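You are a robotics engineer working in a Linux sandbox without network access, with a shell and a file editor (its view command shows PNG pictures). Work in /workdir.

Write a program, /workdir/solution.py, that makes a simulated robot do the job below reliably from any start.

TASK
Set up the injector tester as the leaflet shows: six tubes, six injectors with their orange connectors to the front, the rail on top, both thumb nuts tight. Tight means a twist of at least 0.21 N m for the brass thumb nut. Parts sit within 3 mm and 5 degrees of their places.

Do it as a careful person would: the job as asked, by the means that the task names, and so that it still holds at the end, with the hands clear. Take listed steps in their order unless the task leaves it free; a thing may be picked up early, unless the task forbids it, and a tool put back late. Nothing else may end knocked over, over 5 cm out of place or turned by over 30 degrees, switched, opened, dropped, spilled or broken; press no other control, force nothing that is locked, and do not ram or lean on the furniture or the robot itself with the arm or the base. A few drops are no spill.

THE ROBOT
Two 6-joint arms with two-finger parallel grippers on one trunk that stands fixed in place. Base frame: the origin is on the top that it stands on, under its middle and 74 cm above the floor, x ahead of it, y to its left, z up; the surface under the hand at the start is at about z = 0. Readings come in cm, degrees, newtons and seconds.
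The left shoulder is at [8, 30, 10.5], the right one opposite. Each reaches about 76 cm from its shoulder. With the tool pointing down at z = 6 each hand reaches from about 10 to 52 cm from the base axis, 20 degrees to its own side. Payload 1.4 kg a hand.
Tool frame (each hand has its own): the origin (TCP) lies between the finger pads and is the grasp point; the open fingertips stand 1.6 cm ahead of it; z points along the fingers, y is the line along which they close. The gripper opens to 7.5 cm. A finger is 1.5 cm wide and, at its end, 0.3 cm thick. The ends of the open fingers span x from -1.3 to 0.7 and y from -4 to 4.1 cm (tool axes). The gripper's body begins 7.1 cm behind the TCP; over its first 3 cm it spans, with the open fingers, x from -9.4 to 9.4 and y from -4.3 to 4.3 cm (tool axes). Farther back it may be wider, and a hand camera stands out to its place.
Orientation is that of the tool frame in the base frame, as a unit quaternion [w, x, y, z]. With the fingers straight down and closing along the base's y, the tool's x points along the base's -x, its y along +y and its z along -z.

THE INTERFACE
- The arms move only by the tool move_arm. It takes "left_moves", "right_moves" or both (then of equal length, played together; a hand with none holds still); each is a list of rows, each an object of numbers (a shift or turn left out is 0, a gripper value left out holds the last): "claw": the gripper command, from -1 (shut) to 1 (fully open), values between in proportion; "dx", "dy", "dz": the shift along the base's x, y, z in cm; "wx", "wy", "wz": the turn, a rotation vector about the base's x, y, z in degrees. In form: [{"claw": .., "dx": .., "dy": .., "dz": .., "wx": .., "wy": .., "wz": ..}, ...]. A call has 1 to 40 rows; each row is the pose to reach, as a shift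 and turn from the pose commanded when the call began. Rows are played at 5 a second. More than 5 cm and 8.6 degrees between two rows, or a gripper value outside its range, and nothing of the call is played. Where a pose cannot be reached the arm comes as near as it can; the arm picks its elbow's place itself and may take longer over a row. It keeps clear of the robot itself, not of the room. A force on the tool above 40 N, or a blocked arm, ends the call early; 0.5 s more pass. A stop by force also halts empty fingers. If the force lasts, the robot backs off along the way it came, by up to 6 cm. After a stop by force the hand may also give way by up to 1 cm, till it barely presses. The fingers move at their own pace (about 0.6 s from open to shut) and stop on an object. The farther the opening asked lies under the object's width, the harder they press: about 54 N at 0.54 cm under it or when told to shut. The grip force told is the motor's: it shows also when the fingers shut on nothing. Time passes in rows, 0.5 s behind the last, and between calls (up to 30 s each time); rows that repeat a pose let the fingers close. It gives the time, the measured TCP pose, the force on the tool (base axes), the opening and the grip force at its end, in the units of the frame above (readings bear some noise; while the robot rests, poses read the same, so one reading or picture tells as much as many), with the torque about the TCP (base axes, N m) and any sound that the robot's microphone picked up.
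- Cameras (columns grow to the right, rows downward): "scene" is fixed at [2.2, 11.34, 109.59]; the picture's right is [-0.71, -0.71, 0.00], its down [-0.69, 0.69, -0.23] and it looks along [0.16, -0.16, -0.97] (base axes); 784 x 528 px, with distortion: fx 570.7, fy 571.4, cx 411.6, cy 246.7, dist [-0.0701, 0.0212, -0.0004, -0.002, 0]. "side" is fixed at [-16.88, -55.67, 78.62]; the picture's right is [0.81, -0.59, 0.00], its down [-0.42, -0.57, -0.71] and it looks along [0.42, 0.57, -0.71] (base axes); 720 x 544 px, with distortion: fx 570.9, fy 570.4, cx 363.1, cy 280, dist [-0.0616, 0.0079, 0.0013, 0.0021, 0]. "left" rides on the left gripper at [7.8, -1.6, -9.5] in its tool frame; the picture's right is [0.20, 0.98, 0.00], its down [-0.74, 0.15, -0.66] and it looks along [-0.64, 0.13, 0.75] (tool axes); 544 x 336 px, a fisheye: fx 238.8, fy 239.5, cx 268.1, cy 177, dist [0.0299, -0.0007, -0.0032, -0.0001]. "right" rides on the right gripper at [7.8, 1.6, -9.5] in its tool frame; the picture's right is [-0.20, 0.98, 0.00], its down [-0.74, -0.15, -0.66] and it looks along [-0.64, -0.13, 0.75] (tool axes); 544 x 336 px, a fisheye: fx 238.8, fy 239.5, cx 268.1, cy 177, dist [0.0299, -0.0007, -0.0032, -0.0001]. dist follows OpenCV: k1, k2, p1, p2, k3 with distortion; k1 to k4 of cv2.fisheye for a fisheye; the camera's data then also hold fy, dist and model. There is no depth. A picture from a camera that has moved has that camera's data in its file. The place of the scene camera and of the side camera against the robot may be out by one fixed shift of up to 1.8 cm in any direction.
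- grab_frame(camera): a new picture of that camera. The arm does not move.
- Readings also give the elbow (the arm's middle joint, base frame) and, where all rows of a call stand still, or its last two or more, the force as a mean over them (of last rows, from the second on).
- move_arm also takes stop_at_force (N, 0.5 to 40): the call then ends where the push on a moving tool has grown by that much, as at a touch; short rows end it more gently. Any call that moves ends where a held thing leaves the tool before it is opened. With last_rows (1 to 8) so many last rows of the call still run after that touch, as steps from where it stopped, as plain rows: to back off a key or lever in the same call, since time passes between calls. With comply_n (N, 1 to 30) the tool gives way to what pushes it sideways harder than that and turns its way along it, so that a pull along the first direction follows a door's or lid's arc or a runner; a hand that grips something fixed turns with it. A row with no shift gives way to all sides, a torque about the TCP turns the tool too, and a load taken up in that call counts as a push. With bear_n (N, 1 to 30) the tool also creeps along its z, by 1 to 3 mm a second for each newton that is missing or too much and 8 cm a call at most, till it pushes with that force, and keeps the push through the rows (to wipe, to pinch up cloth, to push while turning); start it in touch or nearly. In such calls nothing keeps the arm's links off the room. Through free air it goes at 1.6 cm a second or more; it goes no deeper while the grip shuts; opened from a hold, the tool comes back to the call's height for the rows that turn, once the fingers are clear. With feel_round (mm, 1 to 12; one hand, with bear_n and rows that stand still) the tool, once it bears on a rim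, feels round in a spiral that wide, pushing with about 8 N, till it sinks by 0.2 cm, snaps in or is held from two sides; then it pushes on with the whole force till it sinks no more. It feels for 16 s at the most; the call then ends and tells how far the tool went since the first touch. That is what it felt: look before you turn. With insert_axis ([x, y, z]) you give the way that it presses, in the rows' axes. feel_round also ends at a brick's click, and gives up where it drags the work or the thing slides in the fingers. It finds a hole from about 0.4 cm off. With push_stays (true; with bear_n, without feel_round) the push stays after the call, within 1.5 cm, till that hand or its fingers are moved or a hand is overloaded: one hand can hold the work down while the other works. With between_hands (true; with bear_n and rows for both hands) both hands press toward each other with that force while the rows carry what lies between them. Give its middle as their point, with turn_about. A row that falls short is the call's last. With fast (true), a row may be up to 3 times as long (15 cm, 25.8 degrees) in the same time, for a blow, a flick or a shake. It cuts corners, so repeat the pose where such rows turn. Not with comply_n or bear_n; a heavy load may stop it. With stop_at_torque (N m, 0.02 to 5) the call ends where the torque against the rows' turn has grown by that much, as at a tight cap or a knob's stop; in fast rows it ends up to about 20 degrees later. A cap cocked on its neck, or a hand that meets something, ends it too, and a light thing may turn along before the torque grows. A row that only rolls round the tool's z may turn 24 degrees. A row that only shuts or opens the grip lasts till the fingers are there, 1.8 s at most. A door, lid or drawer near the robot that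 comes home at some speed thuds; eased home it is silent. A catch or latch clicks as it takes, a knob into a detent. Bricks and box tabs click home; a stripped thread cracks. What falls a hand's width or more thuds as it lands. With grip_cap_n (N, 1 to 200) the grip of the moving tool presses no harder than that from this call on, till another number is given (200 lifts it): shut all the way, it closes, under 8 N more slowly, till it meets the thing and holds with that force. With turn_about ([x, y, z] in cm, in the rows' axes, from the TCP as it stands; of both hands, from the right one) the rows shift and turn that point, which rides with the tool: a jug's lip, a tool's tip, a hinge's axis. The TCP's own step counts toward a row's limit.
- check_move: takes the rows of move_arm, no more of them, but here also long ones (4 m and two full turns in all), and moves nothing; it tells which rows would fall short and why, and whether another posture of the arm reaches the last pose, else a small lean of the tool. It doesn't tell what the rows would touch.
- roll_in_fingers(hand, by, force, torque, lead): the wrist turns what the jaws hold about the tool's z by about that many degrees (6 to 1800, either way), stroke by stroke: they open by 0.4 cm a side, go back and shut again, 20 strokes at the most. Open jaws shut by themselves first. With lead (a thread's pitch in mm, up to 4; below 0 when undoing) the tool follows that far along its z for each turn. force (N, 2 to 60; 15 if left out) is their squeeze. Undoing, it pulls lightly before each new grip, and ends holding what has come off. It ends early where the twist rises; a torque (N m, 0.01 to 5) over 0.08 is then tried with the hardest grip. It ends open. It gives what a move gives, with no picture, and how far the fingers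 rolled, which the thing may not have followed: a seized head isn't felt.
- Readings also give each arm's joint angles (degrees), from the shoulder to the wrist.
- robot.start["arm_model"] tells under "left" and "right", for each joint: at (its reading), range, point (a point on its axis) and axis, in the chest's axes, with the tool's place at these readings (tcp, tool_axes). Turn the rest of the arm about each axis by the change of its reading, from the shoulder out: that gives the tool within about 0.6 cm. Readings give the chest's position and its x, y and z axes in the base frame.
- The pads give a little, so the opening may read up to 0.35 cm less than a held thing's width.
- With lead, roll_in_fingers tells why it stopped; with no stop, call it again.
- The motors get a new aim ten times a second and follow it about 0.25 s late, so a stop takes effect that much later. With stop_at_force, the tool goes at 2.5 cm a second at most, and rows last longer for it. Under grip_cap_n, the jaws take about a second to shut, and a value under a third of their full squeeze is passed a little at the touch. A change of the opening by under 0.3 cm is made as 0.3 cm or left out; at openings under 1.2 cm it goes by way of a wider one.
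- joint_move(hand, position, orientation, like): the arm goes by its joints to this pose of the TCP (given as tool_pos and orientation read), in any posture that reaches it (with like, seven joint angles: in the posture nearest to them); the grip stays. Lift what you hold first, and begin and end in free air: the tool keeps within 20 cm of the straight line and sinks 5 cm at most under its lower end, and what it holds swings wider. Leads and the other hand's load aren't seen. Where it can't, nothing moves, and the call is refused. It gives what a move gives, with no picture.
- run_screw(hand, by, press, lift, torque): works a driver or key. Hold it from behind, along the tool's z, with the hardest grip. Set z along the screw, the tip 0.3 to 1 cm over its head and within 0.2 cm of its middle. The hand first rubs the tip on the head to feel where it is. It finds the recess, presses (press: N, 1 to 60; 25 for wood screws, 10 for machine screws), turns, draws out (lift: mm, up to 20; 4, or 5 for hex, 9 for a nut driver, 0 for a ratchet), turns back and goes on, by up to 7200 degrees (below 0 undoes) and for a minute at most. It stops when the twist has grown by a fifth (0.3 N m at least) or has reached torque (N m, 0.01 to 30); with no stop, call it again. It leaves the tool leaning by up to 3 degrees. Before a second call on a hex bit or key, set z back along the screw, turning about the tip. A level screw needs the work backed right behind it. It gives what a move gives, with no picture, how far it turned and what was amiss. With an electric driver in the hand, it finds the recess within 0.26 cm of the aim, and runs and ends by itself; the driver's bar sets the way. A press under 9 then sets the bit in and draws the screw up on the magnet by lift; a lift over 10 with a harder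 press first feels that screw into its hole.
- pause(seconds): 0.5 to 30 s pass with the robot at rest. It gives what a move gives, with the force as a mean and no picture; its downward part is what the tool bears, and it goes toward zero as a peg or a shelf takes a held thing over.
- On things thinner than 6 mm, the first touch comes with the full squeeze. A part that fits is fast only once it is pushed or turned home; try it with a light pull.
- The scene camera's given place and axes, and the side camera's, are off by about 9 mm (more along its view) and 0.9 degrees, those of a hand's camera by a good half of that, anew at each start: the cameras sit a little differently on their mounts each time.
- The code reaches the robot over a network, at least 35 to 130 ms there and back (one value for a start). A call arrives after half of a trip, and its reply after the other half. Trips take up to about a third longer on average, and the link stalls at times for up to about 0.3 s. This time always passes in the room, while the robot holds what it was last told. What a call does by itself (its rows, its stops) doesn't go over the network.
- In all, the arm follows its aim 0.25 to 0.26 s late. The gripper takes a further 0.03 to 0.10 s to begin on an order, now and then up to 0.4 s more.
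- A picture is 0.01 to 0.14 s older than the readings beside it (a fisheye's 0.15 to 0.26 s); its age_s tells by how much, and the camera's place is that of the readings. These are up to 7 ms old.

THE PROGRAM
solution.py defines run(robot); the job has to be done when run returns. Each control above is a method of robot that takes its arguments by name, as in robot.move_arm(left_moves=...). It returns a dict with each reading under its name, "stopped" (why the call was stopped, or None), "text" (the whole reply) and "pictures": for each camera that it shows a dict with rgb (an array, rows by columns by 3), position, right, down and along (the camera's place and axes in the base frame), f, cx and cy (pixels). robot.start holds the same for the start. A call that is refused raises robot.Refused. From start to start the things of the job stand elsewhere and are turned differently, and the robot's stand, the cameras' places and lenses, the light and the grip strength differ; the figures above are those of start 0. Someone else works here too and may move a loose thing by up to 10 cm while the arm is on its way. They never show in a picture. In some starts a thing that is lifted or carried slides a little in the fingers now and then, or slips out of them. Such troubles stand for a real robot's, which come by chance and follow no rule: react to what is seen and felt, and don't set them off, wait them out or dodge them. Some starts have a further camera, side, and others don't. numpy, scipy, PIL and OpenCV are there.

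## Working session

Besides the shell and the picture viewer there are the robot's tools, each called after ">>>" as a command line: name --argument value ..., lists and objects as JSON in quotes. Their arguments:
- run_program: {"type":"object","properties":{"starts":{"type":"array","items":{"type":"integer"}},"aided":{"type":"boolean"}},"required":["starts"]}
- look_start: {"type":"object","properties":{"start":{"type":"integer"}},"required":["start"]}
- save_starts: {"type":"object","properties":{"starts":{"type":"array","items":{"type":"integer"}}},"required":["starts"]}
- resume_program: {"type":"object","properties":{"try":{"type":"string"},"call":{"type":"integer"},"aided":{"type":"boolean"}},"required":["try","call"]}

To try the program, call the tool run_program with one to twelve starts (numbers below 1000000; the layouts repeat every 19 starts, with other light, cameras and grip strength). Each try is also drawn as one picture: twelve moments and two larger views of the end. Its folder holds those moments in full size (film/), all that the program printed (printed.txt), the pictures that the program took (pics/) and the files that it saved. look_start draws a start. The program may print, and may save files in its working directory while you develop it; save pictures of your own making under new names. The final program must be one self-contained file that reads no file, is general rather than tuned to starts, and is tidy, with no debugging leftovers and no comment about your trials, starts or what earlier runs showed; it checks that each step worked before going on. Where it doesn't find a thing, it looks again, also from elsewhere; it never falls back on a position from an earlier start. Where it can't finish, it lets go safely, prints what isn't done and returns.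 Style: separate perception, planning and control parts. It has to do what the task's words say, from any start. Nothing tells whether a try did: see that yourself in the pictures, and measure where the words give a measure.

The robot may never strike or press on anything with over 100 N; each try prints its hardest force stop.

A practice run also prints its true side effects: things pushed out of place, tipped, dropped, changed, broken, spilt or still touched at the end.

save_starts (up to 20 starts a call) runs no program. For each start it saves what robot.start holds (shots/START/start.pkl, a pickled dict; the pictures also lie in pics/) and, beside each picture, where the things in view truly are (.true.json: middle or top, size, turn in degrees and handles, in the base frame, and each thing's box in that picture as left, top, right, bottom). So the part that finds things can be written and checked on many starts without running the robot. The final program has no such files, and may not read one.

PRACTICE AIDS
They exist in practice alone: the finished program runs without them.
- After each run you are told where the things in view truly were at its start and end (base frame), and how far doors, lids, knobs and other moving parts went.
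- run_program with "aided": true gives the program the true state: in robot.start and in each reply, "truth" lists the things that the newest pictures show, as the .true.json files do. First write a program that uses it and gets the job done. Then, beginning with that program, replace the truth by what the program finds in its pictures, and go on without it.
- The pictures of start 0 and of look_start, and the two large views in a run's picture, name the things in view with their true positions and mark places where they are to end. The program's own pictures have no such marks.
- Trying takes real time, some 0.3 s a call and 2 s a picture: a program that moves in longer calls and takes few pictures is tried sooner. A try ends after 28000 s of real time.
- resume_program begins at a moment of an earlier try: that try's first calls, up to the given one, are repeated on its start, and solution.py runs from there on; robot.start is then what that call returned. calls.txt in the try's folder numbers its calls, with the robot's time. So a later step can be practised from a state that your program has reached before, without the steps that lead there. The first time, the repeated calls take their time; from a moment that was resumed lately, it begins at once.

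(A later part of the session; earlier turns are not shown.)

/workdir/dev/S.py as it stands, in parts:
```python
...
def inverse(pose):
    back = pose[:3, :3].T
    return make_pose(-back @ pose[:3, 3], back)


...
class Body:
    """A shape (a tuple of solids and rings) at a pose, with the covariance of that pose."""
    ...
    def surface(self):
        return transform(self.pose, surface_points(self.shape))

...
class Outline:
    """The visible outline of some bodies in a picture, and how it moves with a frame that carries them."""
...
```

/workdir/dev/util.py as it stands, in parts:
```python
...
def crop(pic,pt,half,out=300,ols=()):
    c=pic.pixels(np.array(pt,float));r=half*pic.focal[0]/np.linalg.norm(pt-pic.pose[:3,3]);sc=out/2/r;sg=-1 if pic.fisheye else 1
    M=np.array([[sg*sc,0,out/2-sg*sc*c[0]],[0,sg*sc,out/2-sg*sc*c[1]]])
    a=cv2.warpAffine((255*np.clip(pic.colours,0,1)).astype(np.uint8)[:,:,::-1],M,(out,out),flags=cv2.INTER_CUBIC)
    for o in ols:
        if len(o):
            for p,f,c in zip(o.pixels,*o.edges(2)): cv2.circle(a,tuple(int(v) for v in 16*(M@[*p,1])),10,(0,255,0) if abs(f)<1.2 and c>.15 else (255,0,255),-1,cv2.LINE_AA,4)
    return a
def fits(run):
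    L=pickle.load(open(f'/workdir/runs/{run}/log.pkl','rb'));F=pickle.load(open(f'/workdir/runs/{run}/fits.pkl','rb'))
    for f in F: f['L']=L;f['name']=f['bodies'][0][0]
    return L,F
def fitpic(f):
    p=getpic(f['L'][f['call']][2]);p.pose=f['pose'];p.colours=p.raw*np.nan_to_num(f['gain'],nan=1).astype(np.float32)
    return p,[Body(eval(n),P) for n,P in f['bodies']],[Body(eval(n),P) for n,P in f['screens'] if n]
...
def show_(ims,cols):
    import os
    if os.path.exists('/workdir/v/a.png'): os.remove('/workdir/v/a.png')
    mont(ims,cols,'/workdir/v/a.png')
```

```bash
cd /workdir; grep -n "TROUBLE" runs/024_start58/notes.txt | cut -c1-160 | head -14; echo; grep -n "TROUBLE" runs/024_start60/notes.txt | cut -c1-200 | head -8; echo;  grep -n "TROUBLE" runs/024_start73/notes.txt | cut -c1-160 | head -14; grep -n "TROUBLE" runs/024_start70/notes.txt | cut -c1-160 | head -14
```

```text
456:[399] TROUBLE the injector does not sit right []
664:[642] CARRY TROUBLE the right arm stopped: stopped in row 14 (right hand): the held thing left the tool; the commanded pose is now the measured one ['heard:
665:[642] TROUBLE the right arm stopped: stopped in row 14 (right hand): the held thing left the tool; the commanded pose is now the measured one ['heard: thud'
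685:[670] CARRY TROUBLE the fingers missed the thumb nut []
686:[670] TROUBLE the fingers missed the thumb nut []
701:[695] CARRY TROUBLE the fingers missed the thumb nut []
702:[695] TROUBLE the fingers missed the thumb nut []
715:[717] CARRY TROUBLE the fingers missed the thumb nut []
716:[717] TROUBLE the fingers missed the thumb nut []
741:[740] CARRY TROUBLE the fingers missed the thumb nut []
742:[740] TROUBLE the fingers missed the thumb nut []
758:[761] CARRY TROUBLE the fingers missed the thumb nut []
759:[761] TROUBLE the fingers missed the thumb nut []
773:[781] CARRY TROUBLE the fingers missed the thumb nut []

227:[216] CARRY TROUBLE the left arm stopped: stopped in row 18 (left hand): the held thing left the tool; the commanded pose is now the measured one ['heard: thud, thud']
228:[216] TROUBLE the left arm stopped: stopped in row 18 (left hand): the held thing left the tool; the commanded pose is now the measured one ['heard: thud, thud']
288:[296] TROUBLE no loose tube is to be found []
356:[374] TROUBLE no loose tube is to be found []
600:[582] CARRY TROUBLE the left arm stopped: stopped in row 3 (left hand): the held thing left the tool; the commanded pose is now the measured one []
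601:[582] TROUBLE the left arm stopped: stopped in row 3 (left hand): the held thing left the tool; the commanded pose is now the measured one []
889:[804] CARRY TROUBLE the injector does not go in []
894:[816] TROUBLE the injector does not go in []

541:[492] CARRY TROUBLE the left arm stopped: stopped in row 9 (left hand): the held thing left the tool; the commanded pose is now the measured one []
542:[492] TROUBLE the left arm stopped: stopped in row 9 (left hand): the held thing left the tool; the commanded pose is now the measured one []
560:[515] CARRY TROUBLE the right arm stopped: stopped in row 15 (right hand): the held thing left the tool; the commanded pose is now the measured one ['heard:
561:[515] TROUBLE the right arm stopped: stopped in row 15 (right hand): the held thing left the tool; the commanded pose is now the measured one ['heard: thud'
579:[538] CARRY TROUBLE the fingers missed the thumb nut []
580:[538] TROUBLE the fingers missed the thumb nut []
594:[560] CARRY TROUBLE the fingers missed the thumb nut []
595:[560] TROUBLE the fingers missed the thumb nut []
616:[584] CARRY TROUBLE the fingers missed the thumb nut []
617:[584] TROUBLE the fingers missed the thumb nut []
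638:[614] CARRY TROUBLE the fingers missed the thumb nut []
639:[614] TROUBLE the fingers missed the thumb nut []
754:[786] CARRY TROUBLE the fingers missed the thumb nut []
755:[786] TROUBLE the fingers missed the thumb nut []
590:[554] CARRY TROUBLE the left arm stopped: stopped in row 4 (left hand): the held thing left the tool; the commanded pose is now the measured one []
591:[554] TROUBLE the left arm stopped: stopped in row 4 (left hand): the held thing left the tool; the commanded pose is now the measured one []
622:[583] CARRY TROUBLE the left arm stopped: stopped in row 9 (left hand): the held thing left the tool; the commanded pose is now the measured one ['heard: th
623:[583] TROUBLE the left arm stopped: stopped in row 9 (left hand): the held thing left the tool; the commanded pose is now the measured one ['heard: thud']
708:[735] CARRY TROUBLE the fingers missed the thumb nut []
709:[735] TROUBLE the fingers missed the thumb nut []
724:[753] CARRY TROUBLE the fingers missed the thumb nut []
725:[753] TROUBLE the fingers missed the thumb nut []
749:[779] CARRY TROUBLE the fingers missed the thumb nut []
750:[779] TROUBLE the fingers missed the thumb nut []
```

```bash
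cd /workdir/dev; cat src/80_carry.py
```

```text
# ======================================================================================
# Control: carrying parts
# ======================================================================================

class Carrier:
    """Carries out one transfer: picks a part up, carries it and puts it down."""

    def __init__(self, scout, plan):
        self.scout, self.bench, self.eyes, self.plan = scout, scout.bench, scout.eyes, plan
        self.arm, self.kind = scout.rig.arms[plan.hold.hand], plan.hold.kind
        self.goal_in_stand = None
        self.watched = False

    def run(self):
        """Returns the part as a loose thing at its new pose."""
        try:
            self.pick()
            return self.put([self.plan.target])
        except Trouble as trouble:  #D
            note('CARRY TROUBLE', trouble, snd(self.scout.rig.readings))  #D
            raise  #D
        finally:
            if self.arm.holds:
                self.put_back()
            self.arm.load = None

    def sight_things(self, wanted):
        """Bring the poses of the wanted thing and of those around it up to date."""
        sight = self.eyes.look(self.arm)
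        near = [thing for thing in self.bench.things if thing.distance([wanted.middle])[0] < 14]
        for thing in sorted(near, key=lambda thing: np.linalg.norm(thing.middle - sight.picture.pose[:3, 3])):
            match = self.eyes.see_again(sight, thing, 0.5)
            if thing is wanted:
                gone = match.quality < 0.35 if thing.trust == CONFIRMED else not is_seen(thing.kind, match)
            else:
                gone = thing.trust != CONFIRMED and match.share > 0.7 and match.quality < 0.35
            if gone:
                thing.trust = DOUBTED
        overlay('pick', sight.picture, self.bench.obstacles(), sight.screens)  #D
        if any(thing.trust == DOUBTED for thing in near):
            raise Trouble("something is not where it was")

    def pick(self):
        arm, plan, thing = self.arm, self.plan, self.plan.origin.thing
        self.scout.park(self.scout.rig.other(arm))
        if arm.width > plan.pick.width + 1:
            arm.open(plan.pick.width)
        self.scout.travel(arm, shifted(plan.pick.tool, plan.pick.back))
        arm.open(plan.pick.width)
        self.sight_things(thing)
        plan.origin = Station(self.bench, self.kind, thing.pose, thing, [plan.pick.width - plan.hold.grip.width])
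        stance = plan.origin.stance_at(plan.hold, plan.in_part, 0, [plan.pick.back])
        if stance is None:
            raise Trouble(f"there is no room to take the {self.kind.name} as planned")
        if np.linalg.norm(stance.tool[:3, 3] + stance.back - arm.tool[:3, 3]) > 0.3 * plan.origin.plays[0]:
            arm.move_to(shifted(stance.tool, 0.9 * stance.back))
        arm.move_to(stance.tool)
        for _ in range(2):
            self.eyes.see_again(self.eyes.look(arm), thing, 0.2, 0.3)
            if np.linalg.norm((thing.pose @ plan.in_part)[:3, 3] - arm.tool[:3, 3]) < 0.15:
                break
            arm.settle(thing.pose @ plan.in_part, 0.12)
        load = Load(plan.hold, inverse(arm.tool) @ thing.pose)
        arm.open(0)
        note('gripped', arm.width, arm.force, arm.reading('grasp_force'))  #D
        if not load.grip.is_felt(arm.width):
            thing.trust = DOUBTED
            arm.open(stance.width)
            arm.move_to(shifted(arm.tool, stance.back))
            raise Trouble(f"the fingers missed the {self.kind.name}")
        self.bench.things.remove(thing)
        arm.load = load
        arm.move_to(shifted(arm.tool, (plan.origin.entry + HOVER) * UP))
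        self.sight_load()

    def sight_load(self, strained=False):
        """Bring the held part's pose up to date."""
        sight = self.eyes.look(self.arm, strained)
        if not (self.arm.holds and self.eyes.measure_load(self.arm, sight)):
            raise Trouble(f"the {self.kind.name} is not in the fingers as it should be")
        if self.watched:
            self.eyes.watch_load(self.arm, sight)
        return sight

    def approach(self, stations):
        """Carry the part above the best of some stations. Returns the stance and the entry height there."""
        arm, hold = self.arm, self.arm.load.hold
        stances = [station.stance(hold) or station.stance(hold, 0) for station in stations]
        stance = cheapest(stances)
        if stance is None:
            raise Trouble(f"there is no room to put the {self.kind.name} down as it is held")
        station = stations[stances.index(stance)]
        self.goal_in_stand = station.to_stand @ stance.tool @ arm.load.pose
        self.scout.travel(arm, shifted(self.goal(), (station.entry + HOVER + 0.5) * UP) @ inverse(arm.load.pose))
        return stance, station.entry

    def goal(self, sight=None):
        """Where the part is to go; for an injector, a sight tells just where the mouth of its tube is."""
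        goal = self.bench.stand.pose @ self.goal_in_stand
        if sight and self.kind is INJECTORS and self.bench.is_in_stand(goal):
            tube = TUBES, int(np.argmin(np.abs(HOLE_Y - self.goal_in_stand[1, 3])))
            match = self.eyes.locate(sight, self.bench.part(*tube), spread(0.04, np.array([0.6, 0.6, 0.01])), tube)
            if match.quality > 0.6:
                goal[:2, 3] = transform(match.pose, 10 * UP)[:2]
        return goal

    def height_over(self, goal):
        return (self.arm.tool @ self.arm.load.pose)[2, 3] - goal[2, 3]

    def align(self, height):
        """Bring the held part straight above its goal. Returns the goal as last seen."""
        arm, turn = self.arm, (0.3 if self.kind is RAILS else 1.2) * DEG
        for _ in range(4):
            goal = self.goal(self.sight_load())
            above, part = shifted(goal, height * UP), arm.tool @ arm.load.pose
            miss = (part[:3, 3] - above[:3, 3]) * [1, 1, 0.2]
            note('align', tw(above, part), tr(self.kind.name, arm.tool[:3, 3]))  #D
            if np.linalg.norm(miss) < 0.13 and np.linalg.norm(twist_between(above, part)[3:]) < 1.5 * turn:
                break
            arm.settle(above @ inverse(arm.load.pose), 0.1, turn)
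        return goal

    def lower(self, goal, entry, push):
        """Lower the held part, in short steps where it enters and comes home, until it bears push; then ease off."""
        arm, least, stalls = self.arm, np.inf, []
        for _ in range(30):
            height = self.height_over(goal)
            if height < -0.05 or len(stalls) > 4:
                break
            step = 0.9 if 1.5 < height < entry - 0.5 else min(0.35, height + 0.2)
            stopped = arm.creep(shifted(goal, height * UP) @ inverse(arm.load.pose), step, stop_at_force=22)
            note('  down', tw(goal, arm.tool @ arm.load.pose), arm.force, stopped or '')  #D
            short = step - height + self.height_over(goal)
            stalls = stalls + [0 if stopped else short] if short > 0.5 * step else []
            if not stalls:
                least = min(least, arm.force[2])
            if not arm.holds or (stalls and stopped) or arm.force[2] > min(least + push + 6 * (not stalls), 28):
                break
        if sum(stalls) > 0.1:
            arm.creep(arm.tool, -0.7 * sum(stalls))

    def put(self, stations):
        """Put the held part down at one of some stations; if it does not go in, the other hand comes to watch."""
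        stance, entry = self.approach(stations)
        for attempt, aside in enumerate([0 * UP, 0 * UP, *circle(0.15, 0, 4)]):
            if attempt == (self.kind is not RAILS) and self.bench.is_in_stand(self.goal()):
                self.watched = self.scout.post_watcher(self.arm)
            goal = shifted(self.align(entry + HOVER), aside)
            self.lower(goal, entry, min(9 + 3 * attempt, 16))
            self.sight_load(strained=True)
            note('lowered', attempt, tw(goal, self.arm.tool @ self.arm.load.pose), tr(self.kind.name, self.arm.tool[:3, 3]))  #D
            if self.height_over(goal) < 0.45:
                return self.release(stance)
            self.arm.move_to(shifted(self.arm.tool, (entry + HOVER + 0.6 - self.height_over(goal)) * UP))
        raise Trouble(f"the {self.kind.name} does not go in")

    def release(self, stance):
        """Let go of the part and draw the fingers back. Returns the part as a loose thing."""
        arm = self.arm
        thing = Thing(self.kind, arm.tool @ arm.load.pose, BELIEVED)
        arm.open(stance.width)
        arm.load = None
        self.bench.things.append(thing)
        arm.move_to(shifted(arm.tool, stance.back))
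        return thing

    def put_back(self):
        """Set the held part down by touch: where it came from, else on a free place, else right below."""
        arm = self.arm
        try:
            self.scout.park(self.scout.rig.other(arm))
            home = self.plan.origin
            stations = [home] if home.stance(arm.load.hold, 0) else resting_places(self.bench, self.kind)
            stance, entry = self.approach(stations)
            goal = self.goal()
            arm.settle(shifted(goal, (entry + HOVER) * UP) @ inverse(arm.load.pose), 0.1)
        except Trouble:
            part = arm.bodies(arm.tool)[1]
            stance, entry = Stance(arm.tool, arm.width + 1.5, 3 * UP, 0.0), np.inf
            goal = shifted(part.pose, -part.surface[:, 2].min() * UP)
        with contextlib.suppress(Trouble):
            self.lower(goal, entry, 6)
        self.release(stance).trust = DOUBTED
```

```bash
cd /workdir; sed -n 650,720p runs/024_start58/notes.txt | cut -c1-220
```

```text
[628] look left 1302 0.78 [-0.02  0.    0.02  0.1  -0.03  0.06]
[628] nut 0.66 18.64 ([31.5, 20.2, 19.6], -150.0, 0, [18.6, 20.5]) ([31.5, 5.0, 18.0], -90.0, 0, [16.0, 20.1])
[629] == PLAN thumb nut right grip 0 4.75 [ 40.84 -21.54   0.01   0.54   0.01] -> [ 31.49 -10.34  19.3    0.05   0.  ] [-0.09  0.49 -0.87]
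[636] look right 665 0.65 [-0.01 -0.   -0.    0.02  0.03 -0.08]
[636]   see holder 1 0.84 57 0.50 [-1.56  1.01 -0.6   0.1  -0.52 -0.47]
[636]   see thumb nut 1 0.96 67 1.00 [-0.01 -0.03 -0.05  0.01  0.01 -0.  ]
[636]   see leaflet 1 0.97 38 0.26 [-0.29 -0.03 -0.07  0.16  0.18 -0.21]
[638] look right 511 0.48 [ 0.02 -0.03  0.01  0.02  0.01 -0.01]
[638] look right 509 0.47 [ 0.06 -0.07  0.03  0.03 -0.07 -0.08]
[638]   see thumb nut 1 0.94 63 1.00 [ 0.01  0.03 -0.01 -0.02 -0.02  0.  ]
[639] gripped 2.72 [2.4 0.2 1. ] 55.1
[641] look right 319 0.66 [ 0.03 -0.03  0.02  0.08  0.08  0.01]
[641]   load 0.08 0.96 47 [-0.09  0.01 -0.06 -0.02 -0.16  0.01]
[641]   load 0.35 0.96 47 [-0.08  0.01 -0.07 -0.02 -0.78  0.01]
[642] CARRY TROUBLE the right arm stopped: stopped in row 14 (right hand): the held thing left the tool; the commanded pose is now the measured one ['heard: thud']
[642] TROUBLE the right arm stopped: stopped in row 14 (right hand): the held thing left the tool; the commanded pose is now the measured one ['heard: thud']
[645] survey [('lea', 1, 54, -2, 0), ('hol', 1, 29, -29, 0), ('hol', 0, 31, -30, 0), ('thu', 0, 50, -12, 180)]
[645] post right 60 0.03
[649] post right 60 0.01
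[651] look right 789 0.62 [ 0.02 -0.05  0.02  0.18  0.07  0.08]
[651]   see holder 0 1.00 99 0.93 [-0.23  0.17 -0.05 -0.02  0.11  0.22]
[651]   see holder 0 0.94 81 0.71 [ 0.19  0.18 -0.   -0.01 -0.09 -0.15]
[651] examine holder [0.97 0.97 0.97 0.63 0.5  0.97] [0, 0, 0, 0, 0, 0] [ 30.82 -29.92   0.01   7.36   0.08] None
[651] post right 60 0.04
[653] post right 60 0.02
[655] look right 1056 0.69 [-0.05  0.01 -0.1  -0.12 -0.08  0.04]
[655]   see thumb nut 0 1.00 48 1.00 [-0.29 -0.12  0.07  0.   -0.02 -0.  ]
[655]   see thumb nut 0 1.00 51 1.00 [ 0.09  0.09  0.03  0.   -0.01  0.  ]
[655] examine thumb nut [0.96 0.96 0.97 0.97] [180, 180, 180, 180] [ 49.5  -12.36   1.8  144.57 179.98] ([49.6, -12.1, 1.0], 155.0, 180, [0.0, 1.9])
[655] == PLAN thumb nut left grip 2 30.64 [ 49.5  -12.36   1.8  144.57 179.98] -> [43.4  35.92  1.61 90.   97.5 ] [ 0.25 -0.66 -0.71]
[661]   see thumb nut 2 0.87 55 1.00 [ 0.14 -0.25  0.14  0.03 -0.02 -0.01]
[661]   see leaflet 1 1.00 46 0.32 [ 0.12 -0.19  0.05  0.03  0.15  0.67]
[663]   see thumb nut 2 0.73 51 1.00 [-0.22  0.15 -0.01 -0.01 -0.05  0.01]
[666]   see thumb nut 2 0.73 51 1.00 [-0.02  0.04  0.02  0.02 -0.03  0.  ]
[668] gripped 2.64 [ 1.  -0.1  4. ] 54.9
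[670] CARRY TROUBLE the fingers missed the thumb nut []
[670] TROUBLE the fingers missed the thumb nut []
[673] survey [('lea', 1, 54, -3, 0), ('hol', 1, 29, -29, 0), ('hol', 2, 31, -30, 0), ('thu', 0, 49, -12, 180)]
[673] post right 60 0.04
[676] look right 676 0.68 [-0.03  0.01 -0.06 -0.08 -0.02  0.05]
[676] post right 60 0.02
[678] look right 891 0.57 [-0.03  0.01 -0.04 -0.06 -0.11 -0.08]
[678]   see thumb nut 0 0.98 49 1.00 [ 0.14 -0.1  -0.    0.    0.   -0.  ]
[678]   see thumb nut 0 1.00 57 1.00 [ 0.08 -0.11  0.01 -0.    0.   -0.  ]
[678] examine thumb nut [0.98 0.98 0.97 0.97 0.97 0.98 0.96] [180, 180, 180, 180, 180, 180, 180] [ 49.43 -12.31   1.9  -52.29 179.99] ([49.6, -12.2, 1.0], 155.0, 180, [0.0, 1.9])
[678] == PLAN thumb nut left grip 2 36.37 [ 49.43 -12.31   1.9  -52.29 179.99] -> [43.4  35.92  1.61 90.   97.5 ] [ 0.11 -0.7  -0.71]
[684]   see thumb nut 2 0.91 55 1.00 [ 0.17 -0.27  0.14 -0.02 -0.03 -0.  ]
[684]   see leaflet 1 1.00 32 0.22 [-0.03 -0.04  0.02  0.01 -0.06 -0.01]
[686]   see thumb nut 2 0.76 51 1.00 [ 0.    0.06  0.07  0.01 -0.04  0.  ]
[691]   see thumb nut 2 0.71 51 1.00 [ 0.01  0.03 -0.06  0.   -0.02  0.  ]
[693] gripped 2.64 [ 5.2 -4.8  1. ] 55.4
[695] CARRY TROUBLE the fingers missed the thumb nut []
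[695] TROUBLE the fingers missed the thumb nut []
[698] survey [('lea', 1, 54, -3, 0), ('hol', 1, 29, -29, 0), ('hol', 2, 31, -30, 0), ('thu', 0, 50, -12, 180)]
[698] post right 60 0.04
[701] post right 60 0.02
[703]   see thumb nut 0 1.00 49 1.00 [-0.13  0.53  0.05 -0.03 -0.    0.  ]
[703]   see thumb nut 0 1.00 49 1.00 [ 0.03  0.06  0.   -0.    0.    0.  ]
[703] examine thumb nut [0.98 0.98 0.98 0.98 0.98] [180, 180, 180, 180, 180] [  49.37  -12.72    1.9  -103.08  179.99] ([49.6, -12.5, 1.0], 140.0, 180, [0.0, 1.9])
[703] == PLAN thumb nut left grip 2 42.34 [  49.37  -12.72    1.9  -103.08  179.99] -> [43.4  35.92  1.61 90.   97.5 ] [ 0.15 -0.69 -0.71]
[709]   see thumb nut 2 0.87 54 1.00 [ 0.2  -0.24  0.12  0.02 -0.03 -0.01]
[709]   see leaflet 1 1.00 37 0.25 [-0.05 -0.22  0.05  0.01 -0.06 -0.01]
[711]   see thumb nut 2 0.75 51 1.00 [-0.11  0.04  0.04 -0.   -0.04  0.  ]
[714]   see thumb nut 2 0.71 51 1.00 [-0.02  0.01  0.03  0.   -0.04  0.  ]
[715] gripped 0.00 [ 1.8 -0.5  0.3] 39.0
[717] CARRY TROUBLE the fingers missed the thumb nut []
[717] TROUBLE the fingers missed the thumb nut []
[720] survey [('lea', 1, 54, -3, 0), ('hol', 1, 29, -29, 0), ('hol', 2, 31, -30, 0), ('thu', 0, 49, -13, 180), ('thu', 0, 50, -17, 180)]
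[720] post right 60 0.04
[723] look right 537 0.70 [-0.04 -0.   -0.02 -0.    0.06  0.15]
[723] post right 60 0.02
```

```bash
cd /workdir/dev; cat src/75_eyes.py; cat src/25_models.py src/26_things.py
```

```text
# ======================================================================================
# Control: taking pictures and keeping the bench up to date
# ======================================================================================

BENCH_AREA = (2, -82), (72, 86)


class Sight:
    """A hand's picture, the grippers and loads that may stand in its way, and the tool's pose with its covariance."""

    def __init__(self, picture, screens, tool, cov):
        self.picture, self.screens, self.tool, self.cov = picture, screens, tool, cov

    def doubt(self, pose):
        """Covariance that the camera's uncertain place adds to what the picture tells about a pose."""
        carry = adjoint(inverse(pose) @ self.tool)
        return carry @ self.cov @ carry.T


class Eyes:
    """Takes the pictures and hands them to perception."""

    def __init__(self, rig, bench):
        self.rig, self.bench = rig, bench
        self.scene_in_stand = None
        self.lenses = {}

    def hide_arms(self, picture, arms):
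        """Leave out what some arms hide. Returns their grippers and loads."""
        screens = []
        for arm in arms:
            picture.cover(np.vstack(arm_balls(arm.hand, arm.joints, arm.tool)) * [1, 1, 1, 1.2])
            screens += arm.bodies(arm.tool)
        return screens

    def scene(self):
        """A top view of the whole bench, and what stands in its way."""
        pose = None if self.scene_in_stand is None else self.bench.stand.pose @ self.scene_in_stand
        picture = self.rig.picture("scene", pose)
        screens = self.hide_arms(picture, self.rig.arms.values())
        return TopView(picture, *BENCH_AREA), screens

    def find_stand(self, arm=None):
        """Find the stand in the scene picture, or in that of an arm, and start the calibration from there."""
        view, screens = self.scene()
        scene_pose = view.picture.pose
        if arm:
            view = TopView(self.rig.picture(arm.hand, arm.tool @ arm.mount), *BENCH_AREA)
        match = max(find(view, STANDS, screens, rise=1.0), key=lambda m: m.quality * m.count, default=None)
        if match is None or match.quality < 0.5:
            return False
        self.rig.calibration.restart(match.pose)
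        self.scene_in_stand = inverse(match.pose) @ scene_pose
        return True

    def survey(self, upset, kinds=KINDS):
        """Bring the loose things up to date from the scene picture."""
        view, screens = self.scene()
        self.bench.take_in(view, screens, kinds, upset, 0.3)
        note('survey', [(t.kind.name[:3], t.trust, *pz(t.pose)[[0, 1, 4]].round().astype(int).tolist()) for t in self.bench.things])  #D
        overlay('survey', view.picture, self.bench.obstacles(), screens, 1.5)  #D

    def find_mount(self, arm):
        """Find how the camera sits on the hand from the outline of the fingers."""
        design = camera_mount(arm.hand)
        picture = self.rig.picture(arm.hand)
        picture.pose = design
        match = fit_outline(picture, arm.bodies(np.eye(4)), [], design, spread(np.array([0.3, 0.3, 0.55]), 0.35))
        arm.mount = design @ inverse(match.pose) @ design
        note('mount', match.quality, tw(design, arm.mount))  #D
        return match.quality > 0.7

    def look(self, arm, strained=False):
        """Take a hand's picture, and trim the tool's pose where it shows the stand.

        The calibration learns from it too, unless the arm is strained by a touch or by the rail's weight.
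        """
        arm.trim = np.eye(4)
        calibration, tool = self.rig.calibration, arm.tool
        strained = strained or (arm.load is not None and arm.load.kind is RAILS)
        picture = self.rig.picture(arm.hand, tool @ arm.mount)
        others = self.hide_arms(picture, [self.rig.other(arm)])
        landmarks, keys = self.bench.landmarks()
        screens = others + arm.bodies(tool) + self.bench.bodies(*keys)
        cov = calibration.uncertainty(arm.hand, arm.joints) + strained * spread(0.12, 0.4)
        for scale in (1, 4):
            match = fit_outline(picture, landmarks, screens, tool, scale * cov)
            if match.count < 80:
                break
            note('look', arm.hand, match.count, match.quality, tw(tool, tool @ inverse(match.pose) @ tool))  #D
            if match.quality > 0.5:
                in_stand = inverse(calibration.stand) @ tool @ inverse(match.pose) @ tool
                if not strained:
                    calibration.add(arm.hand, arm.joints, in_stand, match.information)
                arm.trim = inverse(arm.tool) @ calibration.stand @ in_stand
                cov = match.cov
                break
        picture.pose = arm.tool @ arm.mount
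        return Sight(picture, others + arm.bodies(arm.tool), arm.tool, cov)

    def preview(self, arm, tool):
        """A stand-in for the picture that a hand would take at a tool pose."""
        if arm.hand not in self.lenses:
            self.lenses[arm.hand] = self.rig.picture(arm.hand)
        picture = self.lenses[arm.hand]
        picture.pose, picture.open[:] = tool @ arm.mount, 1
        self.hide_arms(picture, [self.rig.other(arm)])
        return picture

    def look_around(self, sight, point, kinds, reach=15):
        """Bring the things near a point up to date from a hand's picture."""
        self.bench.take_in(TopView(sight.picture, point[:2] - reach, point[:2] + reach), sight.screens, kinds, PROPPED)
        note('around', point, [(t.kind.name[:3], t.trust, *pz(t.pose).round(1).tolist()) for t in self.bench.things if t.kind in kinds])  #D
        overlay('around', sight.picture, self.bench.obstacles(), sight.screens)  #D

    def locate(self, sight, body, cov, *without):
        """Fit one body in a sight; without names it among the bench's things."""
        return fit_body(sight.picture, body.shape, body.pose, cov + sight.doubt(body.pose),
                        sight.screens + self.bench.obstacles(*without))

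    def see_again(self, sight, thing, shift, lenience=0.0):
        """Look for a loose thing within about shift of its pose, and bring that up to date if it is there."""
        kind, upright = thing.kind, tilt_of(thing.pose) < 0.1
        expected = Body(thing.shape, make_pose(thing.position, rot_z(yaw_of(thing.pose))) if upright else thing.pose)
        turn = 120 * shift / kind.size
        spin = 0.01 if kind in (TUBES, NUTS) else turn
        yaw = spin if abs(thing.pose[2, 2]) > 0.99 else turn
        covs = [on_bench(expected.pose, scale * shift, scale * yaw, 0.1 + 0.1 * scale * shift) for scale in (0.6, 1.6)]
        match = max((self.locate(sight, expected, cov, thing) for cov in covs), key=lambda match: match.quality)
        if kind.rests[PROPPED] and not upright:
            free = self.locate(sight, expected, spread(shift, 0.7 * np.array([turn, turn, spin])), thing)
            match = free if free.quality > match.quality + 0.04 else match
        note('  see', thing.kind.name, thing.trust, match.quality, match.count, match.share, tw(thing.pose, match.pose))  #D
        if is_seen(kind, match, lenience):
            thing.pose = match.pose
        return match

    def examine(self, sights, thing):
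        """Find the way of resting that suits all of some near sights of a thing best. Returns whether it is there."""
        kind, middle, poses = thing.kind, thing.middle, []
        for sight in sights:
            view = TopView(sight.picture, middle[:2] - kind.size - 3, middle[:2] + kind.size + 3)
            poses += [match.pose for match in self.bench.matches(view, sight.screens, kind, PROPPED, near=middle)]
            poses.append(self.see_again(sight, thing, 0.7).pose)
        fits = [[self.locate(sight, Body(kind.shape, pose), on_bench(pose, 0.15, 3, 0.07, 0.5), thing)
                 for sight in sights] for pose in poses]
        merits = [np.mean([match.quality for match in matches]) - RARITY[kind.upset(pose)]
                  for pose, matches in zip(poses, fits)]
        thing.pose, matches = poses[np.argmax(merits)], fits[np.argmax(merits)]
        note('examine', kind.name, np.array(merits), [round(tilt_of(p) / DEG) for p in poses], pz(thing.pose), tr(kind.name, thing.surface.mean(0)))  #D
        return any(is_seen(kind, match) for match in matches) and all(
            match.quality > 0.45 or match.share < 0.5 for match in matches)

    def measure_load(self, arm, sight):
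        """Find how the part sits in the fingers, where it may have slid. Returns whether it was seen there."""
        load, tool = arm.load, arm.tool
        load.pose = between_pads(load.pose)
        gripper, part = arm.bodies(tool)
        spin = np.r_[0, 0, 0, load.pose[:3, 2]] * (DEG if load.kind in (INJECTORS, RAILS) else 0)
        best, seen = None, False
        for shift, pitch, turn, least in ((0.08, 0.7, 2, 0.3), (0.35, 4, 5, 0.42), (0.7, 12, 12, 0.5)):
            cov = spread(np.array([shift, 0.03, shift]), np.array([load.grip.rock, pitch, load.grip.rock]))
            match = fit_outline(sight.picture, [part], [gripper] + self.bench.obstacles(), tool,
                                cov + np.outer(spin, spin) * turn**2)
            note('  load', shift, match.quality, match.count, tw(tool, match.pose))  #D
            if best is None or match.quality > best.quality + 0.04:
                best, seen = match, match.quality > least
            elif best.quality > 0.7:
                break
        if seen:
            load.pose, load.cov = inverse(tool) @ best.pose @ load.pose, best.cov
        overlay('load', sight.picture, [*arm.bodies(tool), *self.bench.obstacles()])  #D
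        return seen

    def watch_load(self, arm, sight):
        """After measure_load, correct the part's pose by where the other hand's camera sees it."""
        view = self.look(self.rig.other(arm))
        in_hand = 4 * arm.load.cov + spread(0.06, 0.3)
        both = sight.cov + in_hand + view.doubt(arm.tool)
        screens = [body for body in view.screens if body.shape is not arm.load.shape] + self.bench.obstacles()
        match = max([fit_outline(view.picture, arm.bodies(arm.tool)[1:], screens, arm.tool, scale * both)
                     for scale in (0.3, 1, 3)], key=lambda match: match.quality)
        note('watch', match.quality, match.count, tw(arm.tool, match.pose))  #D
        if match.quality > 0.66:
            pull = np.linalg.solve(both, twist_between(arm.tool, match.pose))
            arm.trim = arm.trim @ from_twist(sight.cov @ pull)
            arm.load.pose = from_twist(in_hand @ pull) @ arm.load.pose
        overlay('watch', view.picture, [*arm.bodies(arm.tool), *self.bench.obstacles()])  #D

    def check_part(self, sight, kind, slot, spin_deg, least=0.55):
        """Look for a part at its seat. Returns the match, and whether it shows the part in place."""
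        expected = self.bench.part(kind, slot)
        turn = 4 if kind is INJECTORS else 0.01
        tilt = min(0.7, 7 / kind.size)
        match, loose = [self.locate(sight, expected, cov, (kind, slot)) for cov in (
            spread(0.07, np.array([tilt, 0.7, turn])),
            spread(np.array([0.2, 0.2, 0.6]), np.array([4 * tilt, 3, 3 * turn])))]
        if loose.quality > match.quality + 0.08:
            match = loose
        miss = twist_between(expected.pose, match.pose)
        note('check', kind.name, slot, match.quality, match.count, match.share, 'LOOSE' if match is loose else '', tw(expected.pose, match.pose), tr(kind.name, transform(match.pose, kind.middle)))  #D
        return match, bool(match.quality > least and match.share > 0.3 and abs(miss[5]) < spin_deg * DEG
                           and np.linalg.norm(miss[:3]) < 0.27 and np.linalg.norm(miss[3:5]) < 3.5 * DEG)


FINGER_SECTIONS = np.array([
    [[-0.52, 0.01, 1.58], [0.59, 0.01, 1.59], [0.63, 0.28, 1.60], [-0.45, 0.28, 1.60]],
    [[-2.44, 0.05, -0.63], [0.71, 0.04, -0.83], [0.67, 0.75, -1.17], [-2.80, 0.71, -1.00]],
    [[-6.53, 0.35, -5.17], [0.55, 0.33, -5.25], [0.65, 2.53, -5.38], [-6.50, 2.54, -5.20]]])


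@functools.lru_cache(maxsize=None)
def gripper_shape(hand, width):
    """The fingers at an opening, their slide and the gripper's body, in the tool frame."""
    side, half, shape = SIDE[hand], width / 2, []
    for way, root in ((side, -6.87), (-side, -6.15)):
        sections = np.array([*FINGER_SECTIONS, FINGER_SECTIONS[2] * [1, 1, 0] + [0, 0, root]])
        sections = (sections + [0, half, 0]) * [1, way, 1]
        shape += [Solid(a, b, "black", 0.2) for a, b in zip(sections, sections[1:])]
        shape.append(Solid(*[rectangle(-9.5, -6.5, way * (half + 0.3), way * (half + 2.55), z) for z in (-5.25, root)]))
    slide = [rectangle(-1, 0.75, side * (half - 3.54), side * (half + 1), z) for z in (-6.39, -7.2)]
    housing = [rectangle(-9.4, 0.75, -max(half + 2, 4.6), max(half + 2, 4.6), z) for z in (-6.8, -11)]
    return (*shape, Solid(*slide, "black"), Solid(*housing))


def row_of_balls(start, end, radius, count):
    return np.c_[np.linspace(start, end, count), np.full(count, radius)]


HAND_BALLS = {hand: np.vstack([row_of_balls([-4.4, 0, -11], [-4.4, 0, -19], 3.8, 4),
                               row_of_balls([0, 0, -14.5], [7, -1.5 * SIDE[hand], -13], 1.8, 4),
                               [8.5, -1.75 * SIDE[hand], -10.6, 2.3]]) for hand in HANDS}
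# The mast and the arms' feet, with the room that the robot keeps round them.
TRUNK_BALLS = np.vstack([[0, 0, 2, 8], row_of_balls([0, 0, 7], [-12, 0, 50], 4, 12),
                         *[row_of_balls([5, y - 8, 3], [5, y + 8, 3], 6.3, 5) for y in (30, -30)],
                         *[row_of_balls([6, y, 3], [6, y, 8], 7, 2) for y in (30, -30)]])


def arm_balls(hand, joints, tool):
    """Balls (x, y, z, radius) that cover an arm: those of its foot and upper arm, and those beyond."""
    (base, shoulder, elbow, knuckle, wrist, _), axes, _ = arm_chain(hand, joints)
    motor = wrist + 6.5 * SIDE[hand] * axes[4]
    on_hand = HAND_BALLS[hand]
    return (np.vstack([row_of_balls(base * [1, 1, 0], base, 4.5, 4), row_of_balls(shoulder, elbow, 4.2, 9)]),
            np.vstack([row_of_balls((elbow + knuckle) / 2, knuckle, 4.0, 4), row_of_balls(knuckle, motor, 4.3, 3),
                       np.c_[transform(tool, on_hand[:, :3]), on_hand[:, 3]]]))


# The stand's frame lies under its middle on the bench; x points to its back, y along it to the left.
HOLE_Y = 4.6 * (2.5 - np.arange(6))
STUD_Y = (15.2, -15.2)
FLOOR_Z = 2.0
PLATE_Z = 6.7
STUD_TOP = 20.5

STAND = (block(4.99, 19.5, 0.05, 0.37, "slate"), block(3.89, 16.93, 0.41, 1.98, "blue"),
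         block(2.7, 17.02, 2.63, 2.66, "steel"), block(2.71, 17.0, PLATE_Z - 0.03, PLATE_Z, "steel"),
         *[drum(0.38, PLATE_Z, STUD_TOP, "any", y, sides=12, step=0.25) for y in STUD_Y],
         *[Ring([0, y, z], 1.57, "any", 0.18) for y in HOLE_Y for z in (2.63, 6.66)])


# A part's frame lies in the middle of its foot, and is turned like the stand's once it is in place.
def connector():
    slant = make_pose([0, 0, 3.574], rot_y(0.378 - np.pi / 2))
    half = np.array([[0.546, -0.61], [0.546, 0.61], [0.417, 0.74], [-0.417, 0.74]])
    faces = [np.c_[np.vstack([half, -half]), np.full(8, z)] for z in (0.5, 2.414)]
    return Solid(*[transform(slant, face) for face in faces], "orange", 0.2)


TUBE = (drum(1.49, 0, 8.2, "glass"), drum(1.5, 8.2, 10, "white"), Ring([0, 0, 9.96], 0.725, "any", 0.06),
        *[Graduation(z, 1.5) for z in np.arange(1.22, 8, 1.56)])
INJECTOR = (drum(0.49, 0, 0.22, "any", top_radius=0.69), drum(0.69, 0.22, 1.6, "any"), Band(0.7, 0.59, 0.82, "green"),
            drum(0.93, 1.6, 3.2, "any"), drum(0.94, 3.2, 4.79, "black"),
            drum(0.94, 4.79, 5.39, "black", top_radius=0.54), drum(0.54, 5.39, 5.9, "black"),
            drum(0.69, 5.9, 6.59, "black"), drum(0.69, 6.59, 6.8, "black", top_radius=0.52), connector())
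RAIL = (block(1.27, 16.74, 0.03, 2.54, "red", 0.35), drum(0.7, 2.54, 3.1), drum(0.55, 3.1, 3.6, "brass", sides=12),
        drum(0.57, 3.6, 4.1, "brass", top_radius=0.3, sides=12),
        *[Ring([0, y, 2.54], 0.42, "shade", count=16) for y in STUD_Y])
NUT = (drum(0.89, 0, 0.88, "brass"), drum(1.39, 0.88, 1.75, "brass"), drum(1.39, 1.75, 1.9, "brass", top_radius=1.22),
       Ring([0, 0, 1.87], 0.4, "shade", count=12))
HOLDER = (block(5.75, 7.5, 0, 2.2, "white"),)
LEAFLET = (Solid(rectangle(0, 0.4, -21, 21, 0), rectangle(15.1, 15.5, -21, 21, 26.5), "white", 1.0),
           Solid(rectangle(1, 19.3, -12, 12, 0), rectangle(12, 12.4, -12, 12, 20), None, 2.0))
```

```bash
cd /workdir/dev; cat hook.py util.py | head -170; ls ../runs/024_start58/ | grep "o06[5-9]"
```

```text
# ---- dev hook ----
import pickle as _pk, time as _tm, traceback as _tb, os as _os
np.set_printoptions(suppress=True,linewidth=170,precision=2)
class _H: log=[]; notes=[]; npic=0; ncall=0; truth=None; replay=None; out='.'; k=0
def note(*a):
    s=f'[{_H.ncall}] '+' '.join(f'{x:.2f}' if isinstance(x,(float,np.floating)) else str(x) for x in a); _H.notes.append(s)
def tw(a,b):
    t=twist_between(a,b); return np.r_[t[:3],t[3:]/DEG]
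def pz(p): return np.r_[p[:3,3],yaw_of(p)/DEG,tilt_of(p)/DEG]
def overlay(tag,pic,bodies,screens=(),sc=2):
    a=cv2.resize((255*np.clip(pic.colours,0,1)).astype(np.uint8)[:,:,::-1],None,fx=sc,fy=sc,interpolation=cv2.INTER_CUBIC)
    o=Outline(pic,bodies,screens,np.eye(4))
    if len(o):
        for p,f,c in zip(o.pixels,*o.edges(2)):
            cv2.circle(a,tuple(int(v) for v in ((p+.5)*sc-.5)*16),10,(0,255,0) if abs(f)<1.2 and c>.15 else (255,0,255),-1,cv2.LINE_AA,4)
    _H.k+=1
    cv2.imwrite(f'{_H.out}/o{_H.ncall:04d}_{tag}.jpg',a[::-1,::-1] if pic.fisheye else a,[1,85])
class _Proxy:
    def __init__(s,robot): s._r=robot; s.start=robot.start; s.Refused=robot.Refused; s._keep('start',{},robot.start,0)
    def _keep(s,name,kw,r,dt):
        r=dict(r); 
        if r.get('pictures'): r['pictures']={c:{**p,'rgb':cv2.imencode('.png',np.asarray(p['rgb']))[1]} for c,p in r['pictures'].items()}
        if r.get('truth'): _H.truth=r['truth']
        _H.log.append((name,kw,r,dt))
    def __getattr__(s,name):
        f=getattr(s._r,name)
        def g(**kw):
            t=_tm.time(); r=f(**kw); _H.ncall+=1; s._keep(name,kw,r,_tm.time()-t); return r
        return g
def _kinds(): return {k.name:k for k in (LEAFLETS,HOLDERS,RAILS,TUBES,INJECTORS,NUTS)}
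def keep(job):
    _pk.dump(dict(cal=job.rig.calibration.__dict__,mounts={h:a.mount for h,a in job.rig.arms.items()},scene=job.eyes.scene_in_stand,placed={(k.name,s):p for (k,s),p in job.bench.placed.items()},gains=job.rig.gains,
      done=[i for i,st in enumerate(job.steps) if st in job.done],last=job.last_seen,things=[(t.kind.name,t.pose,t.trust) for t in job.bench.things]),open(f'{_H.out}/state{_H.ncall:04d}.pkl','wb'))
    open(f'{_H.out}/notes.txt','w').write('\n'.join(_H.notes)+'\n')
def restore(job):
    import base64
    _H.job=job
    if globals().get('_STATE'):
        s=_pk.loads(base64.b64decode(_STATE));K=_kinds();job.rig.calibration.__dict__.update(s['cal']);job.eyes.scene_in_stand=s['scene'];job.rig.gains=s.get('gains',{})
        job.done={job.steps[i] for i in s.get('done',[0])};job.last_seen=s.get('last')
        for h,a in job.rig.arms.items(): a.mount=s['mounts'][h]
        job.bench.placed={(K[k],i):p for (k,i),p in s['placed'].items()};job.bench.things=[Thing(K[t[0]],t[1],t[2] if len(t)>2 else 1) for t in s.get('things',[])]
        if 'left_tool_pos' not in job.rig.readings: job.rig.readings=job.rig.robot.pause(seconds=.5)
    if 'setup' in globals(): setup(job)
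def tr(name,p):
    t=[t for t in _H.truth or [] if name[-4:] in t['name'] and 'holder' not in t['name']]
    t=min(t,key=lambda t:np.linalg.norm(np.array(t['centre'])-p),default=None)
    return t and (t['centre'],t['yaw'],t['tilt'],t['foot_top_z'])
def snd(r): return [l for l in r['text'].split('\n') if not l.startswith(('left_','right_','chest','time_s','stopped in'))and 'allow a turn' not in l]
_run=run
_H.fits=[];_SN={id(globals()[n]):n for n in ('STAND','TUBE','INJECTOR','RAIL','NUT','HOLDER','LEAFLET')}
_gs=gripper_shape
def gripper_shape(h,w):
    s=_gs(h,w);_SN[id(s)]=f'gripper_shape({h!r},{float(w)})';return s
_fo=fit_outline
def fit_outline(picture,bodies,screens,frame,cov):
    m=_fo(picture,bodies,screens,frame,cov)
    if picture.fisheye: _H.fits.append(dict(call=picture.call,pose=picture.pose,gain=picture.colours[100,200]/picture.raw[100,200],bodies=[(_SN.get(id(b.shape)),b.pose) for b in bodies],screens=[(_SN.get(id(b.shape)),b.pose) for b in screens],frame=frame,cov=cov,result=m.pose,q=m.quality))
    return m
_pi=Picture.__init__
def _pinit(s,d): _pi(s,d);s.call=_H.ncall
Picture.__init__=_pinit
def run(robot):
    t=_tm.time()
    try: _run(_Proxy(robot))
    except Exception: note(_tb.format_exc()); print(_tb.format_exc()[-700:])
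    finally:
        note('calls',_H.ncall,'real',_tm.time()-t,'in calls',sum(x[3] for x in _H.log))
        open(f'{_H.out}/notes.txt','w').write('\n'.join(_H.notes)+'\n')
        if not _H.replay: _pk.dump(_H.log,open('log.pkl','wb'));_pk.dump(_H.fits,open('fits.pkl','wb'))
        print('\n'.join(n[:80] for n in _H.notes if ('] TROUBLE' in n or 'NOT SEATED' in n) and 'injected' not in n)[-330:],_H.notes[-1])

from S import *
import pickle,json,glob,time
np.set_printoptions(suppress=True,linewidth=170,precision=3)
def joints(r,h): return np.array(r[h+'_joint angles'])[[0,1,3,4,5,6]]*DEG
def toolpose(r,h):
    o=r[h+'_orientation']; return make_pose(r[h+'_tool_pos'],Rotation.from_quat(o[1:]+o[:1]).as_matrix())
def draw(pic,outs,sc=3,edges=True,gamma=1.0):
    a=(255*np.clip(pic.raw,0,1)**gamma).astype(np.uint8)[:,:,::-1]
    a=cv2.resize(a,None,fx=sc,fy=sc,interpolation=cv2.INTER_CUBIC)
    for o in outs:
        if not len(o): continue
        off,cl=o.edges(2)
        for p,f,c in zip(o.pixels,off,cl):
            good=abs(f)<1.2 and c>0.15
            cv2.circle(a,tuple(int(v) for v in ((p+.5)*sc-.5)*16),16 if sc>1.5 else 8,(0,255,0) if good else (255,0,255),-1,cv2.LINE_AA,4)
    return a[::-1,::-1].copy() if pic.fisheye else a
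def mont(ims,cols,out):
    H=max(i.shape[0] for i in ims);W=max(i.shape[1] for i in ims)
    ims=[cv2.copyMakeBorder(i,0,H-i.shape[0],0,W-i.shape[1],0) for i in ims]
    while len(ims)%cols: ims.append(ims[0]*0)
    cv2.imwrite(out,np.vstack([np.hstack(ims[i:i+cols]) for i in range(0,len(ims),cols)]))
def getpic(r):
    c,p=list(r['pictures'].items())[0]; return Picture({**p,'rgb':cv2.imdecode(p['rgb'],1)})
def views(run):
    L=pickle.load(open(f'/workdir/runs/{run}/log.pkl','rb'));V,stand=pickle.load(open(f'/workdir/runs/{run}/views.pkl','rb'));g={}
    for v in V:
        v['pic']=p=getpic(L[v['call']][2]);v['truth']=L[0][2]['truth'];v['stand']=stand;v['run']=run
        if 'h' in v: p.pose=v['tool']@v['mount']
        g[v.get('h')]=v['gain']=p.balance(stand[1,3],g.get(v.get('h')))
    return V
def crop(pic,pt,half,out=300,ols=()):
    c=pic.pixels(np.array(pt,float));r=half*pic.focal[0]/np.linalg.norm(pt-pic.pose[:3,3]);sc=out/2/r;sg=-1 if pic.fisheye else 1
    M=np.array([[sg*sc,0,out/2-sg*sc*c[0]],[0,sg*sc,out/2-sg*sc*c[1]]])
    a=cv2.warpAffine((255*np.clip(pic.colours,0,1)).astype(np.uint8)[:,:,::-1],M,(out,out),flags=cv2.INTER_CUBIC)
    for o in ols:
        if len(o):
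            for p,f,c in zip(o.pixels,*o.edges(2)): cv2.circle(a,tuple(int(v) for v in 16*(M@[*p,1])),10,(0,255,0) if abs(f)<1.2 and c>.15 else (255,0,255),-1,cv2.LINE_AA,4)
    return a
def fits(run):
    L=pickle.load(open(f'/workdir/runs/{run}/log.pkl','rb'));F=pickle.load(open(f'/workdir/runs/{run}/fits.pkl','rb'))
    for f in F: f['L']=L;f['name']=f['bodies'][0][0]
    return L,F
def fitpic(f):
    p=getpic(f['L'][f['call']][2]);p.pose=f['pose'];p.colours=p.raw*np.nan_to_num(f['gain'],nan=1).astype(np.float32)
    return p,[Body(eval(n),P) for n,P in f['bodies']],[Body(eval(n),P) for n,P in f['screens'] if n]
def tw(a,b):
    t=twist_between(a,b); return np.r_[t[:3],t[3:]/DEG]
def show_(ims,cols):
    import os
    if os.path.exists('/workdir/v/a.png'): os.remove('/workdir/v/a.png')
    mont(ims,cols,'/workdir/v/a.png')
o0651_sure.jpg
o0655_sure.jpg
o0661_pick.jpg
o0673_survey.jpg
o0678_sure.jpg
o0684_pick.jpg
o0698_survey.jpg
```

```bash
cd /workdir/dev; cat > seefit.py <<'E'
# seefit.py NAME half run:call,call ... -> crops with the last fit of NAME at those calls
from util import *
import sys
name,half=sys.argv[1],float(sys.argv[2]);ims=[]
for a in sys.argv[3:]:
    run,cs=a.split(':');L,F=fits(run)
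    for c in map(int,cs.split(',')):
        ff=[f for f in F if f['call']==c and f['name']==name]
        f=max(ff,key=lambda f:f['q']);p,b,s=fitpic(f)
        body=Body(b[0].shape,f['result']@inverse(f['frame'])@b[0].pose)
        g=[x for x in s if len(x.shape)==8]
        ims.append(crop(p,body.surface.mean(0),half,300,[Outline(p,[body],s,np.eye(4)),Outline(p,g[-1:],[],np.eye(4))]))
    del L,F
show_(ims,3)
E
python3 seefit.py NUT 4 024_start58:661,663,666,686,691,714
```

```text
(no output)
```

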